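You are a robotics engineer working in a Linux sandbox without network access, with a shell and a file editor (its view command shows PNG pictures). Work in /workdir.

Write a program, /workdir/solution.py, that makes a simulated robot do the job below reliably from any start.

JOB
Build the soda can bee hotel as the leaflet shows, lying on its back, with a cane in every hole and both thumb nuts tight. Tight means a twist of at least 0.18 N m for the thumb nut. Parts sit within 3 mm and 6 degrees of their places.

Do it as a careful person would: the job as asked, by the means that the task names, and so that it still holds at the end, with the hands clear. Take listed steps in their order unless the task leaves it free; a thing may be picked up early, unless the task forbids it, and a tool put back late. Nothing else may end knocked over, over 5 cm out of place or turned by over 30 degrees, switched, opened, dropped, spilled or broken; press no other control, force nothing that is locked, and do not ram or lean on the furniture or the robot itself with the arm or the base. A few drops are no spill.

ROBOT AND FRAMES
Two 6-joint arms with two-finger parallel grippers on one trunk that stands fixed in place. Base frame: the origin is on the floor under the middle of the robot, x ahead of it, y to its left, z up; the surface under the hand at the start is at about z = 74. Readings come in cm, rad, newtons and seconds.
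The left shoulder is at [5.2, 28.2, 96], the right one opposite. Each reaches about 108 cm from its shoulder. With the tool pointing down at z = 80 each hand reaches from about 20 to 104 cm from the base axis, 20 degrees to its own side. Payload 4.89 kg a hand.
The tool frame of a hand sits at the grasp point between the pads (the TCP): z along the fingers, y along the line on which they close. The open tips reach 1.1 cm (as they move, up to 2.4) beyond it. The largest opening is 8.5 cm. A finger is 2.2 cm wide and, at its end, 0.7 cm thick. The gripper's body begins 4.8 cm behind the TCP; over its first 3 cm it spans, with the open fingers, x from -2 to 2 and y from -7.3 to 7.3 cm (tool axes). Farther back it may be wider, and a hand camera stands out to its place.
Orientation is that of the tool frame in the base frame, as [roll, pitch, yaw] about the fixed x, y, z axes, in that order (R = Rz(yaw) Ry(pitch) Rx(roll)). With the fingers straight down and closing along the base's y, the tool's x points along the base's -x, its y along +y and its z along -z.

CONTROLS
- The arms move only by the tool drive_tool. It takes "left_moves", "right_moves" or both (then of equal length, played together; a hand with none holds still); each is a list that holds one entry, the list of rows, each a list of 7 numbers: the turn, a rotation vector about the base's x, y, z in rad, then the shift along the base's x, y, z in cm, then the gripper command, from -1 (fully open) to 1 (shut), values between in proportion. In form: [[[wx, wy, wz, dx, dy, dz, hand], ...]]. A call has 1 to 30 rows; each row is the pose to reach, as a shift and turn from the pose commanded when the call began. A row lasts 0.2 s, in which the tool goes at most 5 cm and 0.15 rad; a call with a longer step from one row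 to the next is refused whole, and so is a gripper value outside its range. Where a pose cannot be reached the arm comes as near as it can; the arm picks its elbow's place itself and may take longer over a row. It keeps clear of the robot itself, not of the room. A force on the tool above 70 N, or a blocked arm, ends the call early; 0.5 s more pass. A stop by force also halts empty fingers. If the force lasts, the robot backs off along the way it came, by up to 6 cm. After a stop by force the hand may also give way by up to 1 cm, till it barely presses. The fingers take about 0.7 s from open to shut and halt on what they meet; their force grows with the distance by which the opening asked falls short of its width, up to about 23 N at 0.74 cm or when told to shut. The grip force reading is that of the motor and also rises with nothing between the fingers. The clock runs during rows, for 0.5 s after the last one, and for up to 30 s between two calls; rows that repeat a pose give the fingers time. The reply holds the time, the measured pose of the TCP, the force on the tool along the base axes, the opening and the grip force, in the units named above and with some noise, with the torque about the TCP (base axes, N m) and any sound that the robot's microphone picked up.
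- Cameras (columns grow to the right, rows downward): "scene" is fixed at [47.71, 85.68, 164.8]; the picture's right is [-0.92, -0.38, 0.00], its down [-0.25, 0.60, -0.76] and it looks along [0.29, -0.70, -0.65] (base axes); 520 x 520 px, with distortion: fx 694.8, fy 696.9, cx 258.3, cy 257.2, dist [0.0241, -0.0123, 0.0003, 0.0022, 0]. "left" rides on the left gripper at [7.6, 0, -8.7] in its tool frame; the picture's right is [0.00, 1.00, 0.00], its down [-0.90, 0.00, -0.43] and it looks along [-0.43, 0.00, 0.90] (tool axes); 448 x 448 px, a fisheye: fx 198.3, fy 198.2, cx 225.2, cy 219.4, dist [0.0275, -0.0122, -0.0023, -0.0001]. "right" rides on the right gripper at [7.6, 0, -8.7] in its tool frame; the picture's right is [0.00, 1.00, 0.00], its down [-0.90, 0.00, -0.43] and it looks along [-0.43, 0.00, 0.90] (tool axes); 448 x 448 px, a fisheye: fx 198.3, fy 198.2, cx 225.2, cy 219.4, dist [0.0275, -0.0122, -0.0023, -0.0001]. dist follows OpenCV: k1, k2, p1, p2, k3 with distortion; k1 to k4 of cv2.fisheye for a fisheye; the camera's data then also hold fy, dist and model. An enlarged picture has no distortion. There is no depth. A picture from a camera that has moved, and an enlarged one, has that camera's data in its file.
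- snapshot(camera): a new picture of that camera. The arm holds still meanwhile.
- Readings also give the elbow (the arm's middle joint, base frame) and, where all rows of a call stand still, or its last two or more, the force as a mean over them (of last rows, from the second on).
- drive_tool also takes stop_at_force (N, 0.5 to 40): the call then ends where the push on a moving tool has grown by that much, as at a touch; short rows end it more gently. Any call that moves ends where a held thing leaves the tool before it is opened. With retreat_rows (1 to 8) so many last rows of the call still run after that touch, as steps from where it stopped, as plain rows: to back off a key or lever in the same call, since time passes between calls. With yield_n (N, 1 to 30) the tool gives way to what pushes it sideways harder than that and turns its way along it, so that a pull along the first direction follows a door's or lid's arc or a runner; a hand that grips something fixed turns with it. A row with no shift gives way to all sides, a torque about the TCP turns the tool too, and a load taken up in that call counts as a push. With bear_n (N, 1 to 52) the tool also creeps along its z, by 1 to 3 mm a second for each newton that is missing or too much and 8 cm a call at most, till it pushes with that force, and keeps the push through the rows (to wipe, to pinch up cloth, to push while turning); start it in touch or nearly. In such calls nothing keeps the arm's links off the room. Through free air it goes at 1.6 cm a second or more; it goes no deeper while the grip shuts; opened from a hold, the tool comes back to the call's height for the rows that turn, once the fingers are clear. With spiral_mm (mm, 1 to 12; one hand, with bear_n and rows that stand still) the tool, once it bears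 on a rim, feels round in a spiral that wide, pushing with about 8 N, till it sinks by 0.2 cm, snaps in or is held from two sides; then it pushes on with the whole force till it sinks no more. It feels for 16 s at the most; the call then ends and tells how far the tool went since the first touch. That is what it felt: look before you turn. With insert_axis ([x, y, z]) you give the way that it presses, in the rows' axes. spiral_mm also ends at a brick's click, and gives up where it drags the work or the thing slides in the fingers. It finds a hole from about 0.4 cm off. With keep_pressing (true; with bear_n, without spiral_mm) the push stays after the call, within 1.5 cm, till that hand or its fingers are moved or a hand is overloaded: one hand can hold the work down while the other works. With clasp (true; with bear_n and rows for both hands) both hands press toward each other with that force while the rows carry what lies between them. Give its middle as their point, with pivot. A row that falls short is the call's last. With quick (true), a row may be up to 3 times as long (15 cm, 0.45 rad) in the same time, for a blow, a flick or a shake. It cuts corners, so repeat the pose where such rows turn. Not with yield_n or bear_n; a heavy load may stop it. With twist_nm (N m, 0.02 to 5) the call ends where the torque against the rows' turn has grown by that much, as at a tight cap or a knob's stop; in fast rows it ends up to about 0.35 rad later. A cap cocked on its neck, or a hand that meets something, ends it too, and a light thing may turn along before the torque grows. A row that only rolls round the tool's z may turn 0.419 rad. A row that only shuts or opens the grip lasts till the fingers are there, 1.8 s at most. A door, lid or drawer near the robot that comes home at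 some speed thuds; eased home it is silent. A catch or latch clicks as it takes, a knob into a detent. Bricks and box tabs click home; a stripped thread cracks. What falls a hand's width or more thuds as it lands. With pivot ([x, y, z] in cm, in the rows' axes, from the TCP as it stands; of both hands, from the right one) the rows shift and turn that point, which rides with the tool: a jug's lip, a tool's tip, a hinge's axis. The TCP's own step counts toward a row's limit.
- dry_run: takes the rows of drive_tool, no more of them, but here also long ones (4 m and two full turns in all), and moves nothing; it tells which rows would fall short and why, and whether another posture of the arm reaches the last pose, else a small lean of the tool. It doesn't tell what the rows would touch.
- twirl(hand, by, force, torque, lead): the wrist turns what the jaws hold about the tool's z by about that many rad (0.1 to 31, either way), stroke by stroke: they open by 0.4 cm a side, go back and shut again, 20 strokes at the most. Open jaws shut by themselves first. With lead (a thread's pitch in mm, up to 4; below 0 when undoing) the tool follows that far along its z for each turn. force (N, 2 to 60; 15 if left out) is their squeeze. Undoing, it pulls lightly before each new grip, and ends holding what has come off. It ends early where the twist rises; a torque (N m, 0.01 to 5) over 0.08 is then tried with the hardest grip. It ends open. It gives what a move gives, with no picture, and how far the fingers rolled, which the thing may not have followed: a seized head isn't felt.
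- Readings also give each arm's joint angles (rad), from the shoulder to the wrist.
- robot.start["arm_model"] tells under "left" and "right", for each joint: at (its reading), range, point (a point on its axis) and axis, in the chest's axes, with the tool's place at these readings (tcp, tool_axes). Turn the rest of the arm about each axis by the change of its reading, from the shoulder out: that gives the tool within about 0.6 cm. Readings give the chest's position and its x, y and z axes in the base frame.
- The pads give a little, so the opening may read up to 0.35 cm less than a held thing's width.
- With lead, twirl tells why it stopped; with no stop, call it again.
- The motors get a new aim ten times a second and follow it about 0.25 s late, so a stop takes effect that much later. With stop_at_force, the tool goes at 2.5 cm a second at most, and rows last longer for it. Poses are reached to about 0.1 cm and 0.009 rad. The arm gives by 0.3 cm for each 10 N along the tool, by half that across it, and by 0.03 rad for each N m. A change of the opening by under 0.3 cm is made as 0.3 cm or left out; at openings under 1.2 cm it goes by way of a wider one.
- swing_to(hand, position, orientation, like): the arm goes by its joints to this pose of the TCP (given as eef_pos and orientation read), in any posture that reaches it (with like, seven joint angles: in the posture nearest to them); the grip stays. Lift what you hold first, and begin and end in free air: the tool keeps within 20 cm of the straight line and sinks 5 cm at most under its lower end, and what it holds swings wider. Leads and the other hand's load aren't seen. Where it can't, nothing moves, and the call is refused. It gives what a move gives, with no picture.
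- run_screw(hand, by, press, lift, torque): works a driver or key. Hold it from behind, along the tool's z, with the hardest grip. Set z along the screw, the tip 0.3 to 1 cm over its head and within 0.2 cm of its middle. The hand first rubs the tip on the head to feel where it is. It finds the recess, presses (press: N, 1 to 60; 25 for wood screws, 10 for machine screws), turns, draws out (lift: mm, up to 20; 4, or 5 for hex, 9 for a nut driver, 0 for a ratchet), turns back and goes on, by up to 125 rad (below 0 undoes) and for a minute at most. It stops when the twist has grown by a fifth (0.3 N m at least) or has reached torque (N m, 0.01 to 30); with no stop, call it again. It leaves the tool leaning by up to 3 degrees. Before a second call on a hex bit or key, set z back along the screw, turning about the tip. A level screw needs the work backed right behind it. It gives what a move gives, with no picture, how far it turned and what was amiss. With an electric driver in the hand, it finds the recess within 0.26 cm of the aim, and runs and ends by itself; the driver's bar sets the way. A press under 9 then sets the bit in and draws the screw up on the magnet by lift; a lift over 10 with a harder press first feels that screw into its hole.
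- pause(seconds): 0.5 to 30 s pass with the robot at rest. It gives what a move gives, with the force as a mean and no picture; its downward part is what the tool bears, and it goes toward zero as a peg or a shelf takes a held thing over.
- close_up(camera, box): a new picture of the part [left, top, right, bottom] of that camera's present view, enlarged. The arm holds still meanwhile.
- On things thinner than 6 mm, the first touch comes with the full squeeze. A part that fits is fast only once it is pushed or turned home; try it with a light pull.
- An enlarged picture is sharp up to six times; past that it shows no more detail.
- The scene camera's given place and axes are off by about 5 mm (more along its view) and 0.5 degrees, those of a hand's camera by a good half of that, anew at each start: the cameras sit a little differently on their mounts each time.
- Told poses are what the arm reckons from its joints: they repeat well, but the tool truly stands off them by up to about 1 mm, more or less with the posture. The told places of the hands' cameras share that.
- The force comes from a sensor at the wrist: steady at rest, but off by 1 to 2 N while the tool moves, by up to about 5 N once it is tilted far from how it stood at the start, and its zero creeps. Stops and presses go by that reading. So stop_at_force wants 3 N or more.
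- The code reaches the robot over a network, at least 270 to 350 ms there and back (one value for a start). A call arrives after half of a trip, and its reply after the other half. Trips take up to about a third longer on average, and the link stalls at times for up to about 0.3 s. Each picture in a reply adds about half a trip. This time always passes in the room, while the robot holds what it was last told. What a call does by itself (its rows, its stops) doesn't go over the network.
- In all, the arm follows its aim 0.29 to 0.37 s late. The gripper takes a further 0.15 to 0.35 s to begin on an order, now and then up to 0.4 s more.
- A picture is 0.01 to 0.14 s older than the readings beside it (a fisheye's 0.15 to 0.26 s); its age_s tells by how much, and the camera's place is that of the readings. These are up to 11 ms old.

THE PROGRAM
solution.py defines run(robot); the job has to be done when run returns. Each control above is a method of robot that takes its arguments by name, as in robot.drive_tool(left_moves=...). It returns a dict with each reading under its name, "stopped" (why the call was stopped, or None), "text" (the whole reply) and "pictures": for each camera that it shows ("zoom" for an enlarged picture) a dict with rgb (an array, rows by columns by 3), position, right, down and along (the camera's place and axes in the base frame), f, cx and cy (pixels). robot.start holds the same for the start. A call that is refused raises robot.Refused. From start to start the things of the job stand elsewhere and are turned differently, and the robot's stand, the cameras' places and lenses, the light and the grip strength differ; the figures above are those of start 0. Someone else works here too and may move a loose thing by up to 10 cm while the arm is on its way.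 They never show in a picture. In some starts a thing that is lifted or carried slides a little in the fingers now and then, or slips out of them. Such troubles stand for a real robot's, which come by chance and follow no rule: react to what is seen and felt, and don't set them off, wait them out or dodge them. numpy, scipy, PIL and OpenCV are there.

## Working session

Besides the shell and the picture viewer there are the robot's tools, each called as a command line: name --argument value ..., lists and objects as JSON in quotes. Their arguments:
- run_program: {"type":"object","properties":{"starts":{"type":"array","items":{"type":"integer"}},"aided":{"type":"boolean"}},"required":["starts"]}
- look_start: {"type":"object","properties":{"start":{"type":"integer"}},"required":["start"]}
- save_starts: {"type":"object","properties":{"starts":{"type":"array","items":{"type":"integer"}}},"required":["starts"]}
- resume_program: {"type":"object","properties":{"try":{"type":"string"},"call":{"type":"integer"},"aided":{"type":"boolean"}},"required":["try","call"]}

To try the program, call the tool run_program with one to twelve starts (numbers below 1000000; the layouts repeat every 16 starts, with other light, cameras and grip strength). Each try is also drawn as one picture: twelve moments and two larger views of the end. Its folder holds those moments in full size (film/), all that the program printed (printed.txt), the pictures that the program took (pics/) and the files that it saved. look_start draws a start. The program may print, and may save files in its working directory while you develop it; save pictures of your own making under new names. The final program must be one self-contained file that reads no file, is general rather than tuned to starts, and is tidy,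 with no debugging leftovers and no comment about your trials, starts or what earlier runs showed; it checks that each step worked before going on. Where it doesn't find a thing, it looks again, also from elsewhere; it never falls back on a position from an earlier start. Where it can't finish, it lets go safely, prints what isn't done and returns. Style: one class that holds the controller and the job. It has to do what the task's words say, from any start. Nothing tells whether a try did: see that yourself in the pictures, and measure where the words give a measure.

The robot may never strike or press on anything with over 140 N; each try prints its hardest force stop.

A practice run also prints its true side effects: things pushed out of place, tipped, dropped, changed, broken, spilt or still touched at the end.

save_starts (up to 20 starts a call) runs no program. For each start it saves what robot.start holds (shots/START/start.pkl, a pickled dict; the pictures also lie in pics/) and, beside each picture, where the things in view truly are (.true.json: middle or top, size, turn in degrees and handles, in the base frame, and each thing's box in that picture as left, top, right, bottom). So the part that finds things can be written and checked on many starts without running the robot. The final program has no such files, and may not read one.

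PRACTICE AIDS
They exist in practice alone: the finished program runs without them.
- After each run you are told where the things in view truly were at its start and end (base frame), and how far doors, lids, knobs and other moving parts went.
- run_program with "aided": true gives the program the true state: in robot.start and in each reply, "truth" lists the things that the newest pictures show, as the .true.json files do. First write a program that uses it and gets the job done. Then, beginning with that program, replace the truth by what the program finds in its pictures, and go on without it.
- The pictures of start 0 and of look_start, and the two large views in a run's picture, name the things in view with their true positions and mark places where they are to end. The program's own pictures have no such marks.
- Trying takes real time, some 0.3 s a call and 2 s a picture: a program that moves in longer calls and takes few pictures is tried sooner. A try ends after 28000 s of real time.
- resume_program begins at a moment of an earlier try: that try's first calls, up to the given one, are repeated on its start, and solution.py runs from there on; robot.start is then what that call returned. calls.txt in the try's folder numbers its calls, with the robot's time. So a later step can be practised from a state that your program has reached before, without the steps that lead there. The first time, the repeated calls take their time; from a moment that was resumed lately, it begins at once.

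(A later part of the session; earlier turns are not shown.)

View /tmp/m.png

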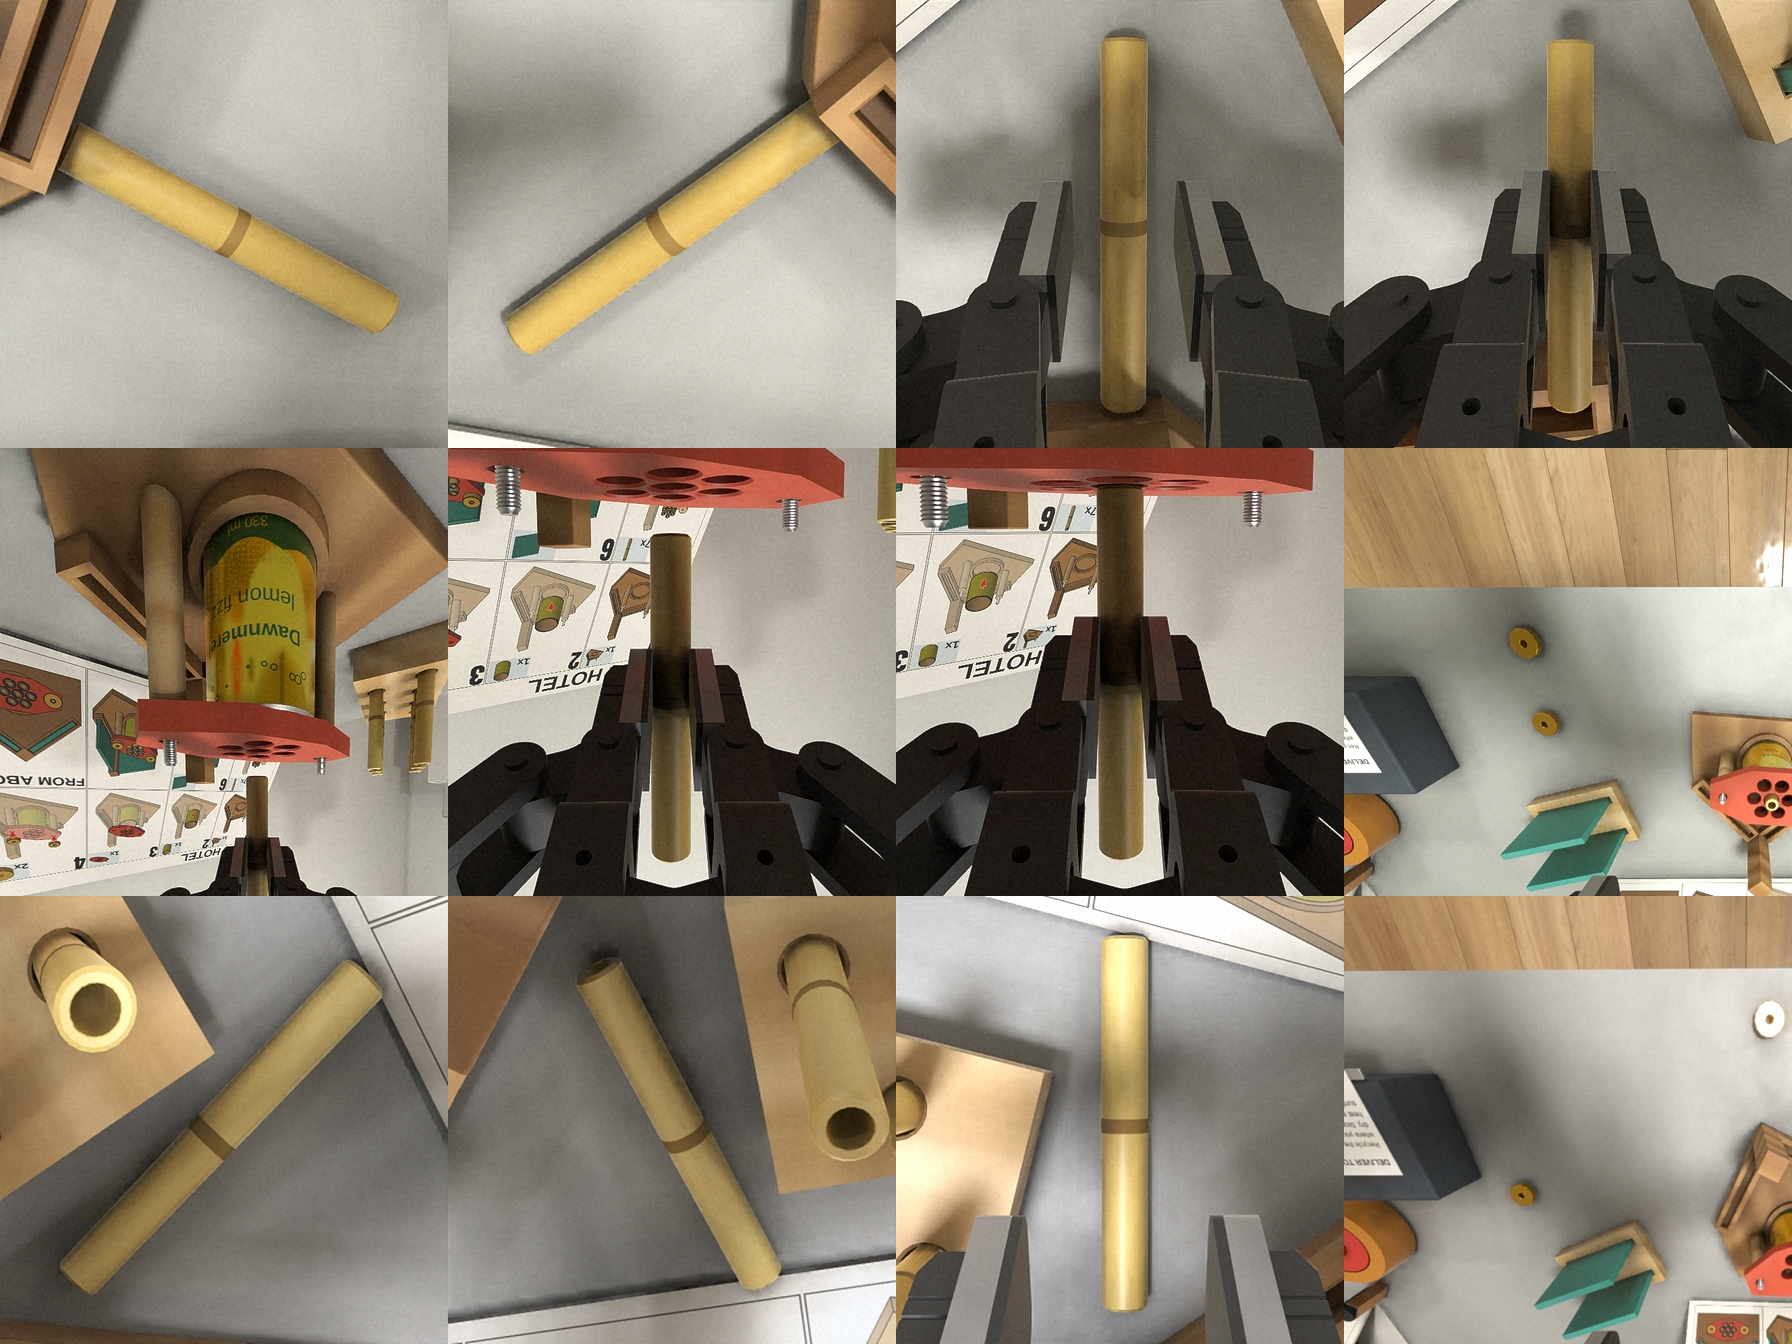

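```bash
cd /workdir && ls && wc -l src/*.py && cat src/1_shapes.py
```

```text
__pycache__
bak
dev
dev.sh
mk.sh
mont.py
pics
runs
shots
solution.py
src
start0
  320 src/1_shapes.py
  149 src/2_arm.py
  381 src/3_eyes.py
  551 src/4_job.py
 1401 total
"""Builds the soda can bee hotel: can sleeve, face plate, two thumb nuts, seven canes, two roof boards.

Lengths are in cm and poses are 4 x 4 matrices. Things are found by their colours, measured by laying
the edges of their models over close-ups of the hand cameras, and set in place under a force guard.
"""
from types import SimpleNamespace

import cv2
import numpy as np
from numpy.linalg import inv, norm
from scipy.spatial import ConvexHull
from scipy.spatial.transform import Rotation

HANDS = ("right", "left")
TABLE = 74.0
TRAVEL = TABLE + 14.0                      # hand and load travel above this height
DOWN = np.diag([-1.0, 1.0, -1.0])          # the tool's axes with the fingers down
NOWHERE = np.array([[1, 0, 0, 0], [0, 1, 0, 0], [0, 0, 1, -TABLE], [0, 0, 0, 1]])    # the pose of a lost thing
ROLL_LIMIT = 2.9                           # of the last joint, either way
SEEN = 0.55                                # share of a model's edges that a picture has to show
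STUD_X, HOLE_PITCH, RIDGE_Y = 4.778, 1.711, 11.45
FLOOR_Z, CAN_FLOOR_Z, PLATE_Z, NUT_Z, RIDGE_Z = 1.5, 1.9, 10.0, 11.2, 12.3
CANE_LENGTH, ROOF_HEIGHT, THREAD_PITCH = 10.4, 10.8, 0.1
NUT_TORQUE = 0.3
ROOF_START = (0.05, 0.08, -0.35, -0.15)    # how a roof board leans and is shifted as it meets its slot
STROKE = 12 * np.pi / 7                    # twelve of a thumb nut's fourteen flats


def rot(vector):
    return Rotation.from_rotvec(vector).as_matrix()


def rotvec(matrix):
    return Rotation.from_matrix(matrix).as_rotvec()


def frame(position=(0, 0, 0), axes=np.eye(3)):
    position, axes = np.asarray(position, float), np.asarray(axes)
    pose = np.zeros(np.broadcast_shapes(position.shape[:-1], axes.shape[:-2]) + (4, 4))
    pose[..., :3, :3], pose[..., :3, 3], pose[..., 3, 3] = axes, position, 1
    return pose


def flat(x=0.0, y=0.0, z=0.0, yaw=0.0):
    return frame((x, y, z), rot([0, 0, yaw]))


def twist(vector):
    return frame(vector[..., :3], rot(vector[..., 3:]))


def spins(count):
    return np.array([flat(yaw=2 * np.pi * k / count) for k in range(count)])


def hand_pose(position, yaw=0.0, lean=0.0):
    """A tool pose: yaw runs from the camera to the fingers, which lean away from the camera."""
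    return frame(position, rot([0, 0, yaw]) @ rot([0, -lean, 0]) @ DOWN)


def carry(pose, points):
    points = np.asarray(points, float)
    shift = pose[..., :3, 3] if points.ndim == 1 else pose[..., None, :3, 3]
    return points @ np.swapaxes(pose[..., :3, :3], -1, -2) + shift


def wrap(angle):
    return (angle + np.pi) % (2 * np.pi) - np.pi


def yaw_of(pose):
    return np.arctan2(pose[1, 0], pose[0, 0])


def tilt_of(pose, sign=1):
    """The angle between a pose's z and the vertical, upward or, with a negative sign, downward."""
    return np.arccos(np.clip(sign * pose[..., 2, 2], -1, 1))


def ramp(value, low, high):
    return np.clip((value - low) / (high - low), 0, 1)


def segment(start, end, count):
    """Samples of a straight edge, each a point and a tangent."""
    start, end = np.asarray(start, float), np.asarray(end, float)
    share = 0.05 + 0.9 * (np.arange(count) + 0.5) / count
    return np.c_[start + share[:, None] * (end - start), np.tile((end - start) / norm(end - start), (count, 1))]


def outline(corners, z, spacing=0.7, closed=True, least=4):
    corners = np.asarray(corners, float)
    pairs = list(zip(corners, np.roll(corners, -1, 0)))[:None if closed else -1]
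    return np.vstack([segment((*a, z), (*b, z), max(least, int(norm(b - a) / spacing))) for a, b in pairs])


def uprights(corners, low, high, count):
    return np.vstack([segment((*corner, low), (*corner, high), count) for corner in corners])


def circle(x, y, z, radius, count):
    angle = np.arange(count) * 2 * np.pi / count
    cos, sin = np.cos(angle), np.sin(angle)
    return np.c_[x + radius * cos, y + radius * sin, np.full(count, z), -sin, cos, np.zeros(count)]


def flanks(rod, eye):
    """The two lines that bound an upright rod as seen from the eye."""
    x, y, radius, low, high, count = rod
    away = eye[:2] - (x, y)
    angles = np.arctan2(away[1], away[0]) + np.array([-1, 1]) * np.arccos(min(1, radius / norm(away)))
    return uprights(np.c_[x + radius * np.cos(angles), y + radius * np.sin(angles)], low, high, count)


def disc(x, y, radius, count=14):
    return circle(x, y, 0, radius, count)[:, :2]


def oblong(half_x, half_y):
    return np.array([(-half_x, -half_y), (half_x, -half_y), (half_x, half_y), (-half_x, half_y)])


def prism(corners, low, high):
    """A convex solid as sixteen planes (n, d), with n . p <= d inside."""
    corners = np.asarray(corners, float)
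    side = np.roll(corners, -1, 0) - corners
    normal = np.c_[side[:, 1], -side[:, 0]] / norm(side, axis=1)[:, None]
    normal *= np.sign(((corners - corners.mean(0)) * normal).sum(1))[:, None]
    walls = np.c_[normal, np.zeros(len(normal)), (normal * corners).sum(1)]
    return np.resize(np.vstack([walls, [0, 0, 1, high], [0, 0, -1, -low]]), (16, 4))


def carry_solids(pose, solids):
    normal = solids[..., :3] @ pose[:3, :3].T
    return np.concatenate([normal, (solids[..., 3] + normal @ pose[:3, 3])[..., None]], -1)


def outside(points, solids):
    """How far each point lies outside the nearest of the solids."""
    return np.min([(points @ solid[:, :3].T - solid[:, 3]).max(-1) for solid in solids], 0)


def hidden(points, eye, solids):
    slope = np.tensordot(eye - points, solids[..., :3], (1, 2))
    room = solids[..., 3] - 0.03 - np.tensordot(points, solids[..., :3], (1, 2))
    share = room / np.where(abs(slope) < 1e-9, 1e-9, slope)
    enter = np.where(slope <= -1e-9, share, 0).max(2).clip(0)
    leave = np.where(slope > -1e-9, share, 1).min(2).clip(None, 1)
    return (enter < leave).any(1)


def patch(corners, z, spacing, near, far=-np.inf):
    """Grid points at height z that lie between far and near outside a convex outline."""
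    steps = np.arange(-16, 16.01, spacing)
    points = np.stack(np.meshgrid(steps, steps, [z]), -1).reshape(-1, 3)
    gap = outside(points, [prism(corners, -99, 99)])
    return points[(gap <= near) & (gap > far)]


def axis_points(x, y, heights):
    return np.array([(x, y, z) for z in heights], float)


def model(edges, solids, colours, rods=(), turns=1, around=None, tint=None, twin=(np.pi, 0, 0)):
    """A thing's edges, convex solids, points of each colour and upright rods. It looks the same in so many turns
    about its z, has bare table at the points around it and much the same outline when turned by twin."""
    edges = np.vstack(edges)
    points = np.vstack([edges[:, :3], *colours.values()]
                       + [circle(x, y, z, radius, 6)[:, :3] for x, y, radius, low, high, _ in rods
                          for z in np.linspace(low, high, 4)])
    middle = (points.min(0) + points.max(0)) / 2
    return SimpleNamespace(edges=edges, solids=np.array(solids), colours=colours, rods=rods, turns=turns,
                           around=around, tint=tint, points=points, middle=middle,
                           radius=norm(points - middle, axis=1).max(), twin=frame(middle, rot(twin)) @ frame(-middle),
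                           flip=frame(middle, rot([np.pi, 0, 0])) @ frame(-middle))


def slope_point(side, along, inward):
    """A place on the back board, measured from its apex along a roof slope and in from it."""
    return np.array([side * (along - inward), -(along + inward)]) * np.sqrt(0.5) + (0, 13.0)


PENTAGON = np.array([(-9.07, -4.98), (9.07, -4.98), (9.07, 3.92), (0, 12.99), (-9.07, 3.92)])
OCTAGON = np.array([(6.1, 1.3), (2.2, 3), (-2.2, 3), (-6.1, 1.3), (-6.1, -1.3), (-2.2, -3), (2.2, -3), (6.1, -1.3)])
HOLES = np.vstack([[0, 0], disc(0, 0, HOLE_PITCH, 6)])
HOLDER_HOLES = [(x, -1.95) for x in (-5.25, -1.75, 1.75, 5.25)] + [(x, 1.95) for x in (-3.5, 0, 3.5)]


def roof_lean(side, along, across, to_eave, outward):
    """A roof board's pose in its seat when it leans along and across its slot, and is shifted, so that the
    outer corner at the eave is its lowest point."""
    corner = np.array([5.0 * side, 0.4, 0])
    return frame(corner + (to_eave * side, outward, 0), rot([-across, along * side, 0])) @ frame(-corner)


def board_model():
    """The back board: its origin is under the ring's middle and its y points to the ridge post."""
    ridge = disc(0, RIDGE_Y, 1.46, 4)
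    edges = [outline(PENTAGON[[4, 0, 1, 2]], 1.42, closed=False), outline(PENTAGON, 0.04, 1.2),
             outline(ridge, 12.22, 0.35), uprights(ridge, 3.3, 12.2, 10),
             circle(0, 0, 2.31, 2.95, 36), circle(0, 0, 2.31, 3.6, 36)]
    solids, rods = [prism(PENTAGON, 0, 1.42), prism(ridge, 0, 12.22)], []
    for side in (-1, 1):
        rail = [slope_point(side, *at) for at in ((2.1, 0.015), (12.92, 0.015), (12.92, 2.13), (2.1, 2.13))]
        slot = [slope_point(side, *at) for at in ((2.29, 0.65), (12.33, 0.65), (12.33, 1.51), (2.29, 1.51))]
        x = side * STUD_X
        edges += [outline(rail, 2.79, closed=False), outline(slot, 2.79),
                  circle(x, 0, PLATE_Z, 0.785, 18), circle(x, 0, 12.33, 0.2, 10)]
        solids += [prism(rail, 0, 2.79), prism(disc(x, 0, 0.785), 0, PLATE_Z), prism(disc(x, 0, 0.2), 0, 12.33)]
        rods += [(x, 0, 0.785, 3.5, 9.7, 8), (x, 0, 0.29, 10.3, 12.1, 5)]
    colours = {"warm": patch(PENTAGON, 1.5, 2.0, -0.5), "colour": axis_points(0, RIDGE_Y, (7, 9, 11))}
    return model(edges, solids, colours, rods, around=patch(PENTAGON, 0, 1.0, 1.4, 0.7))


def block_model(half_x, half_y, height, colour, turns):
    corners = oblong(half_x, half_y)
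    return model([outline(corners, height), outline(corners, 0.04, 1.2)], [prism(corners, 0, height)],
                 {colour: patch(corners, height, 0.8, -0.2, -1.2)}, (), turns, patch(corners, 0, 1.0, 1.5, 0.5))


MODELS = {
    "back board": board_model(),
    "cane holder": block_model(7.0, 3.8, 3.0, "warm", 1),
    "roof rack": block_model(6.0, 4.2, 2.4, "colour", 2),
    "can sleeve": model(
        [circle(0, 0, 8.5, 2.9, 44), circle(0, 0, 8.5, 2.69, 44), circle(0, 0, 0.1, 2.85, 30)],
        [prism(disc(0, 0, 2.85), 0, 8.5)],
        {"colour": np.vstack([circle(0, 0, z, 2.3, 10)[:, :3] for z in (1, 8)]),
         "yellow": circle(0, 0, 3, 2.6, 12)[:, :3]},
        [(0, 0, 2.89, 0.6, 8.0, 16)], 24, np.vstack([circle(0, 0, z, 3.7, 16)[:, :3] for z in (0, 8)]),
        "yellow"),
    "face plate": model(
        [outline(OCTAGON, 1.2, 0.4), outline(OCTAGON, 0.04, 1.0)]
        + [circle(x, y, 1.17, 0.7, 14) for x, y in HOLES] + [circle(x, 0, 1.17, 0.36, 10) for x in (-STUD_X, STUD_X)],
        [prism(OCTAGON, 0, 1.2)],
        {"red": patch(OCTAGON, 1.2, 0.8, -0.2, -0.9)}, (), 2, patch(OCTAGON, 0, 0.8, 1.3, 0.6), "red"),
    "thumb nut": model(
        [circle(0, 0, 1.38, 1.36, 42), circle(0, 0, 1.4, 0.38, 20), circle(0, 0, 0.4, 1.36, 28)],
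        [prism(disc(0, 0, 1.36), 0.4, 1.38)],
        {"yellow": circle(0, 0, 1.2, 0.9, 10)[:, :3]}, (), 28, circle(0, 0, 0.6, 2.2, 16)[:, :3], "yellow"),
    "cane": model(
        [circle(0, 0, CANE_LENGTH, 0.39, 18), circle(0, 0, CANE_LENGTH - 0.1, 0.648, 20), circle(0, 0, 0.1, 0.64, 20)],
        [prism(disc(0, 0, 0.648), 0, CANE_LENGTH)],
        {"colour": axis_points(0, 0, (5.5, 7.5, 9.5))}, [(0, 0, 0.648, 0.2, CANE_LENGTH - 0.2, 20)], 24,
        tint="yellow"),
    "roof board": model(
        [outline(oblong(4.97, 0.385), z, 0.55, least=8) for z in (0.02, ROOF_HEIGHT - 0.02)]
        + [uprights(oblong(4.97, 0.385), 0, ROOF_HEIGHT, 18)],
        [prism(oblong(4.97, 0.385), 0.02, ROOF_HEIGHT - 0.02)],
        {"teal": np.vstack([axis_points(x, 0, (3.5, 7, 10)) for x in (-4.4, -1.5, 1.5, 4.4)])}, (), 2,
        tint="teal", twin=(0, np.pi / 2, 0)),
}


def tip_reach(gap):
    """How far the finger tips reach beyond the TCP at an opening."""
    return np.sqrt(5.7 ** 2 - (gap / 2 - 0.6) ** 2) - 3.2


def gripper_solids(gap):
    """Fingers, links, palm and wrist in the tool's frame; the last solid is the camera."""
    half, tip = gap / 2, tip_reach(gap)
    finger = np.array([(half, tip), (half + 0.75, tip), (half + 1.45, tip - 3.8), (half, tip - 3.8)])
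    links = np.array([(0.6, -7.7), (half + 0.1, tip - 4.0), (half + 1.45, tip - 3.6), (half + 3.3, tip - 4.9),
                      (max(6.9, half + 3.3), -7.5), (6.9, -14), (0.6, -14)])
    sideways = frame(axes=[[0, 0, 1], [1, 0, 0], [0, 1, 0]])
    solids = [carry_solids(sideways, prism(corners * (side, 1), -width, width))
              for side in (-1, 1) for corners, width in ((finger, 1.13), (links, 2.0))]
    return np.array(solids + [prism(oblong(2.0, 3.2), -9, -5.5), prism(disc(0, 0, 3.9), -30, -7.6),
                              prism(oblong(4.0, 2.2) + (6.8, 0), -20, -7.4)])


def finger_tips(gap):
    return np.c_[oblong(1.13, gap / 2 + 0.75), np.full(4, tip_reach(gap))]


HAND_CORNERS = np.vstack([np.c_[corners, np.full(4, z)] for corners, z in (
    (oblong(2.0, 7.0), -5.0), (oblong(3.9, 3.9), -7.6), (oblong(4.0, 2.2) + (6.8, 0), -7.4))])


def grasp_ring(width, turns, lean, tips, past=np.inf):
    """Leaning grasps all around a part's z. The finger tips reach down to the height tips on it,
    and sideways by no more than past beyond its axis."""
    cos, sin = np.cos(lean), abs(np.sin(lean))
    pads = (np.sign(lean) * min(0, past - 0.6 * sin - 1.13 * cos), 0, tips + 0.6 * cos + 1.13 * sin)
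    return spins(turns) @ hand_pose(pads, 0, lean) @ flat(z=0.6 - tip_reach(width))


def handling(width, opening, tips, turns, lean, steep=(), past=np.inf, flips=False, handle=np.eye(4), squeeze=1.2,
             reach=0, entry=0.0, hover=0.0, play=0.025, clear=0.0, short=0.2, sure=SEEN):
    """How a part is taken and set in.

    It is held with the finger tips at the height tips, or steeply at one of the heights steep once it has fallen
    over; with flips, either end may be its top. reach is how far from an arm its seat may be. Above that seat
    it is lined up to within play at hover and meets the rim at entry. It is let go where the finger tips are
    down to clear, or by short above that, and is then to show the share sure of its edges.
    """
    usual = [grasp_ring(width, turns, tilt, tips) for tilt in np.arange(-lean * (turns == 2), lean + 0.01, 0.1)]
    more = [grasp_ring(width, turns, sign * tilt, height, past)
            for height in steep for sign in (1, -1) for tilt in (0.6, 0.8, 1.0, 1.2)]
    return SimpleNamespace(width=width, opening=opening, closed=max(0.0, width - squeeze), inset=tip_reach(width) - 0.6,
                           grasps=handle @ usual, all_grasps=handle @ (usual + more), flips=flips, reach=reach,
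                           entry=entry, hover=max(hover, entry + 0.3), play=play, clear=clear, short=short, sure=sure)


def release_height(way, grasps):
    """How far above its seat a part has to be let go when it is held with these grasps."""
    return np.maximum(0, way.clear - carry(grasps, finger_tips(way.width))[..., 2].min(-1))


HANDLING = {
    "back board": handling(2.06, 5.0, 8.2, 4, 0.6, handle=flat(0, RIDGE_Y, 0, np.pi / 4)),
    "can sleeve": handling(5.8, 8.0, 6.1, 24, 0.5, steep=[5.2], squeeze=0.35, reach=94, entry=0.85, short=0.4),
    "face plate": handling(6.0, 8.0, 0.2, 2, 0.4, flips=True, reach=91, entry=2.35, short=0.4),
    "thumb nut": handling(2.7, 4.6, 0.45, 24, 0.0, reach=87, entry=1.15, short=0.8),
    "cane": handling(1.3, 2.6, 8.7, 24, 0.5, steep=[7.4, 5.4, 3.4], past=0.5, flips=True, reach=90, entry=9.3,
                     hover=10.7, play=0.05, clear=10.65, short=0.6, sure=0.75),
    "roof board": handling(0.8, 2.6, 7.2, 2, 0.5, steep=[6.6], past=-0.5, flips=True, reach=87, entry=1.3,
                           hover=2.1, play=0.04, short=0.6),
}
```

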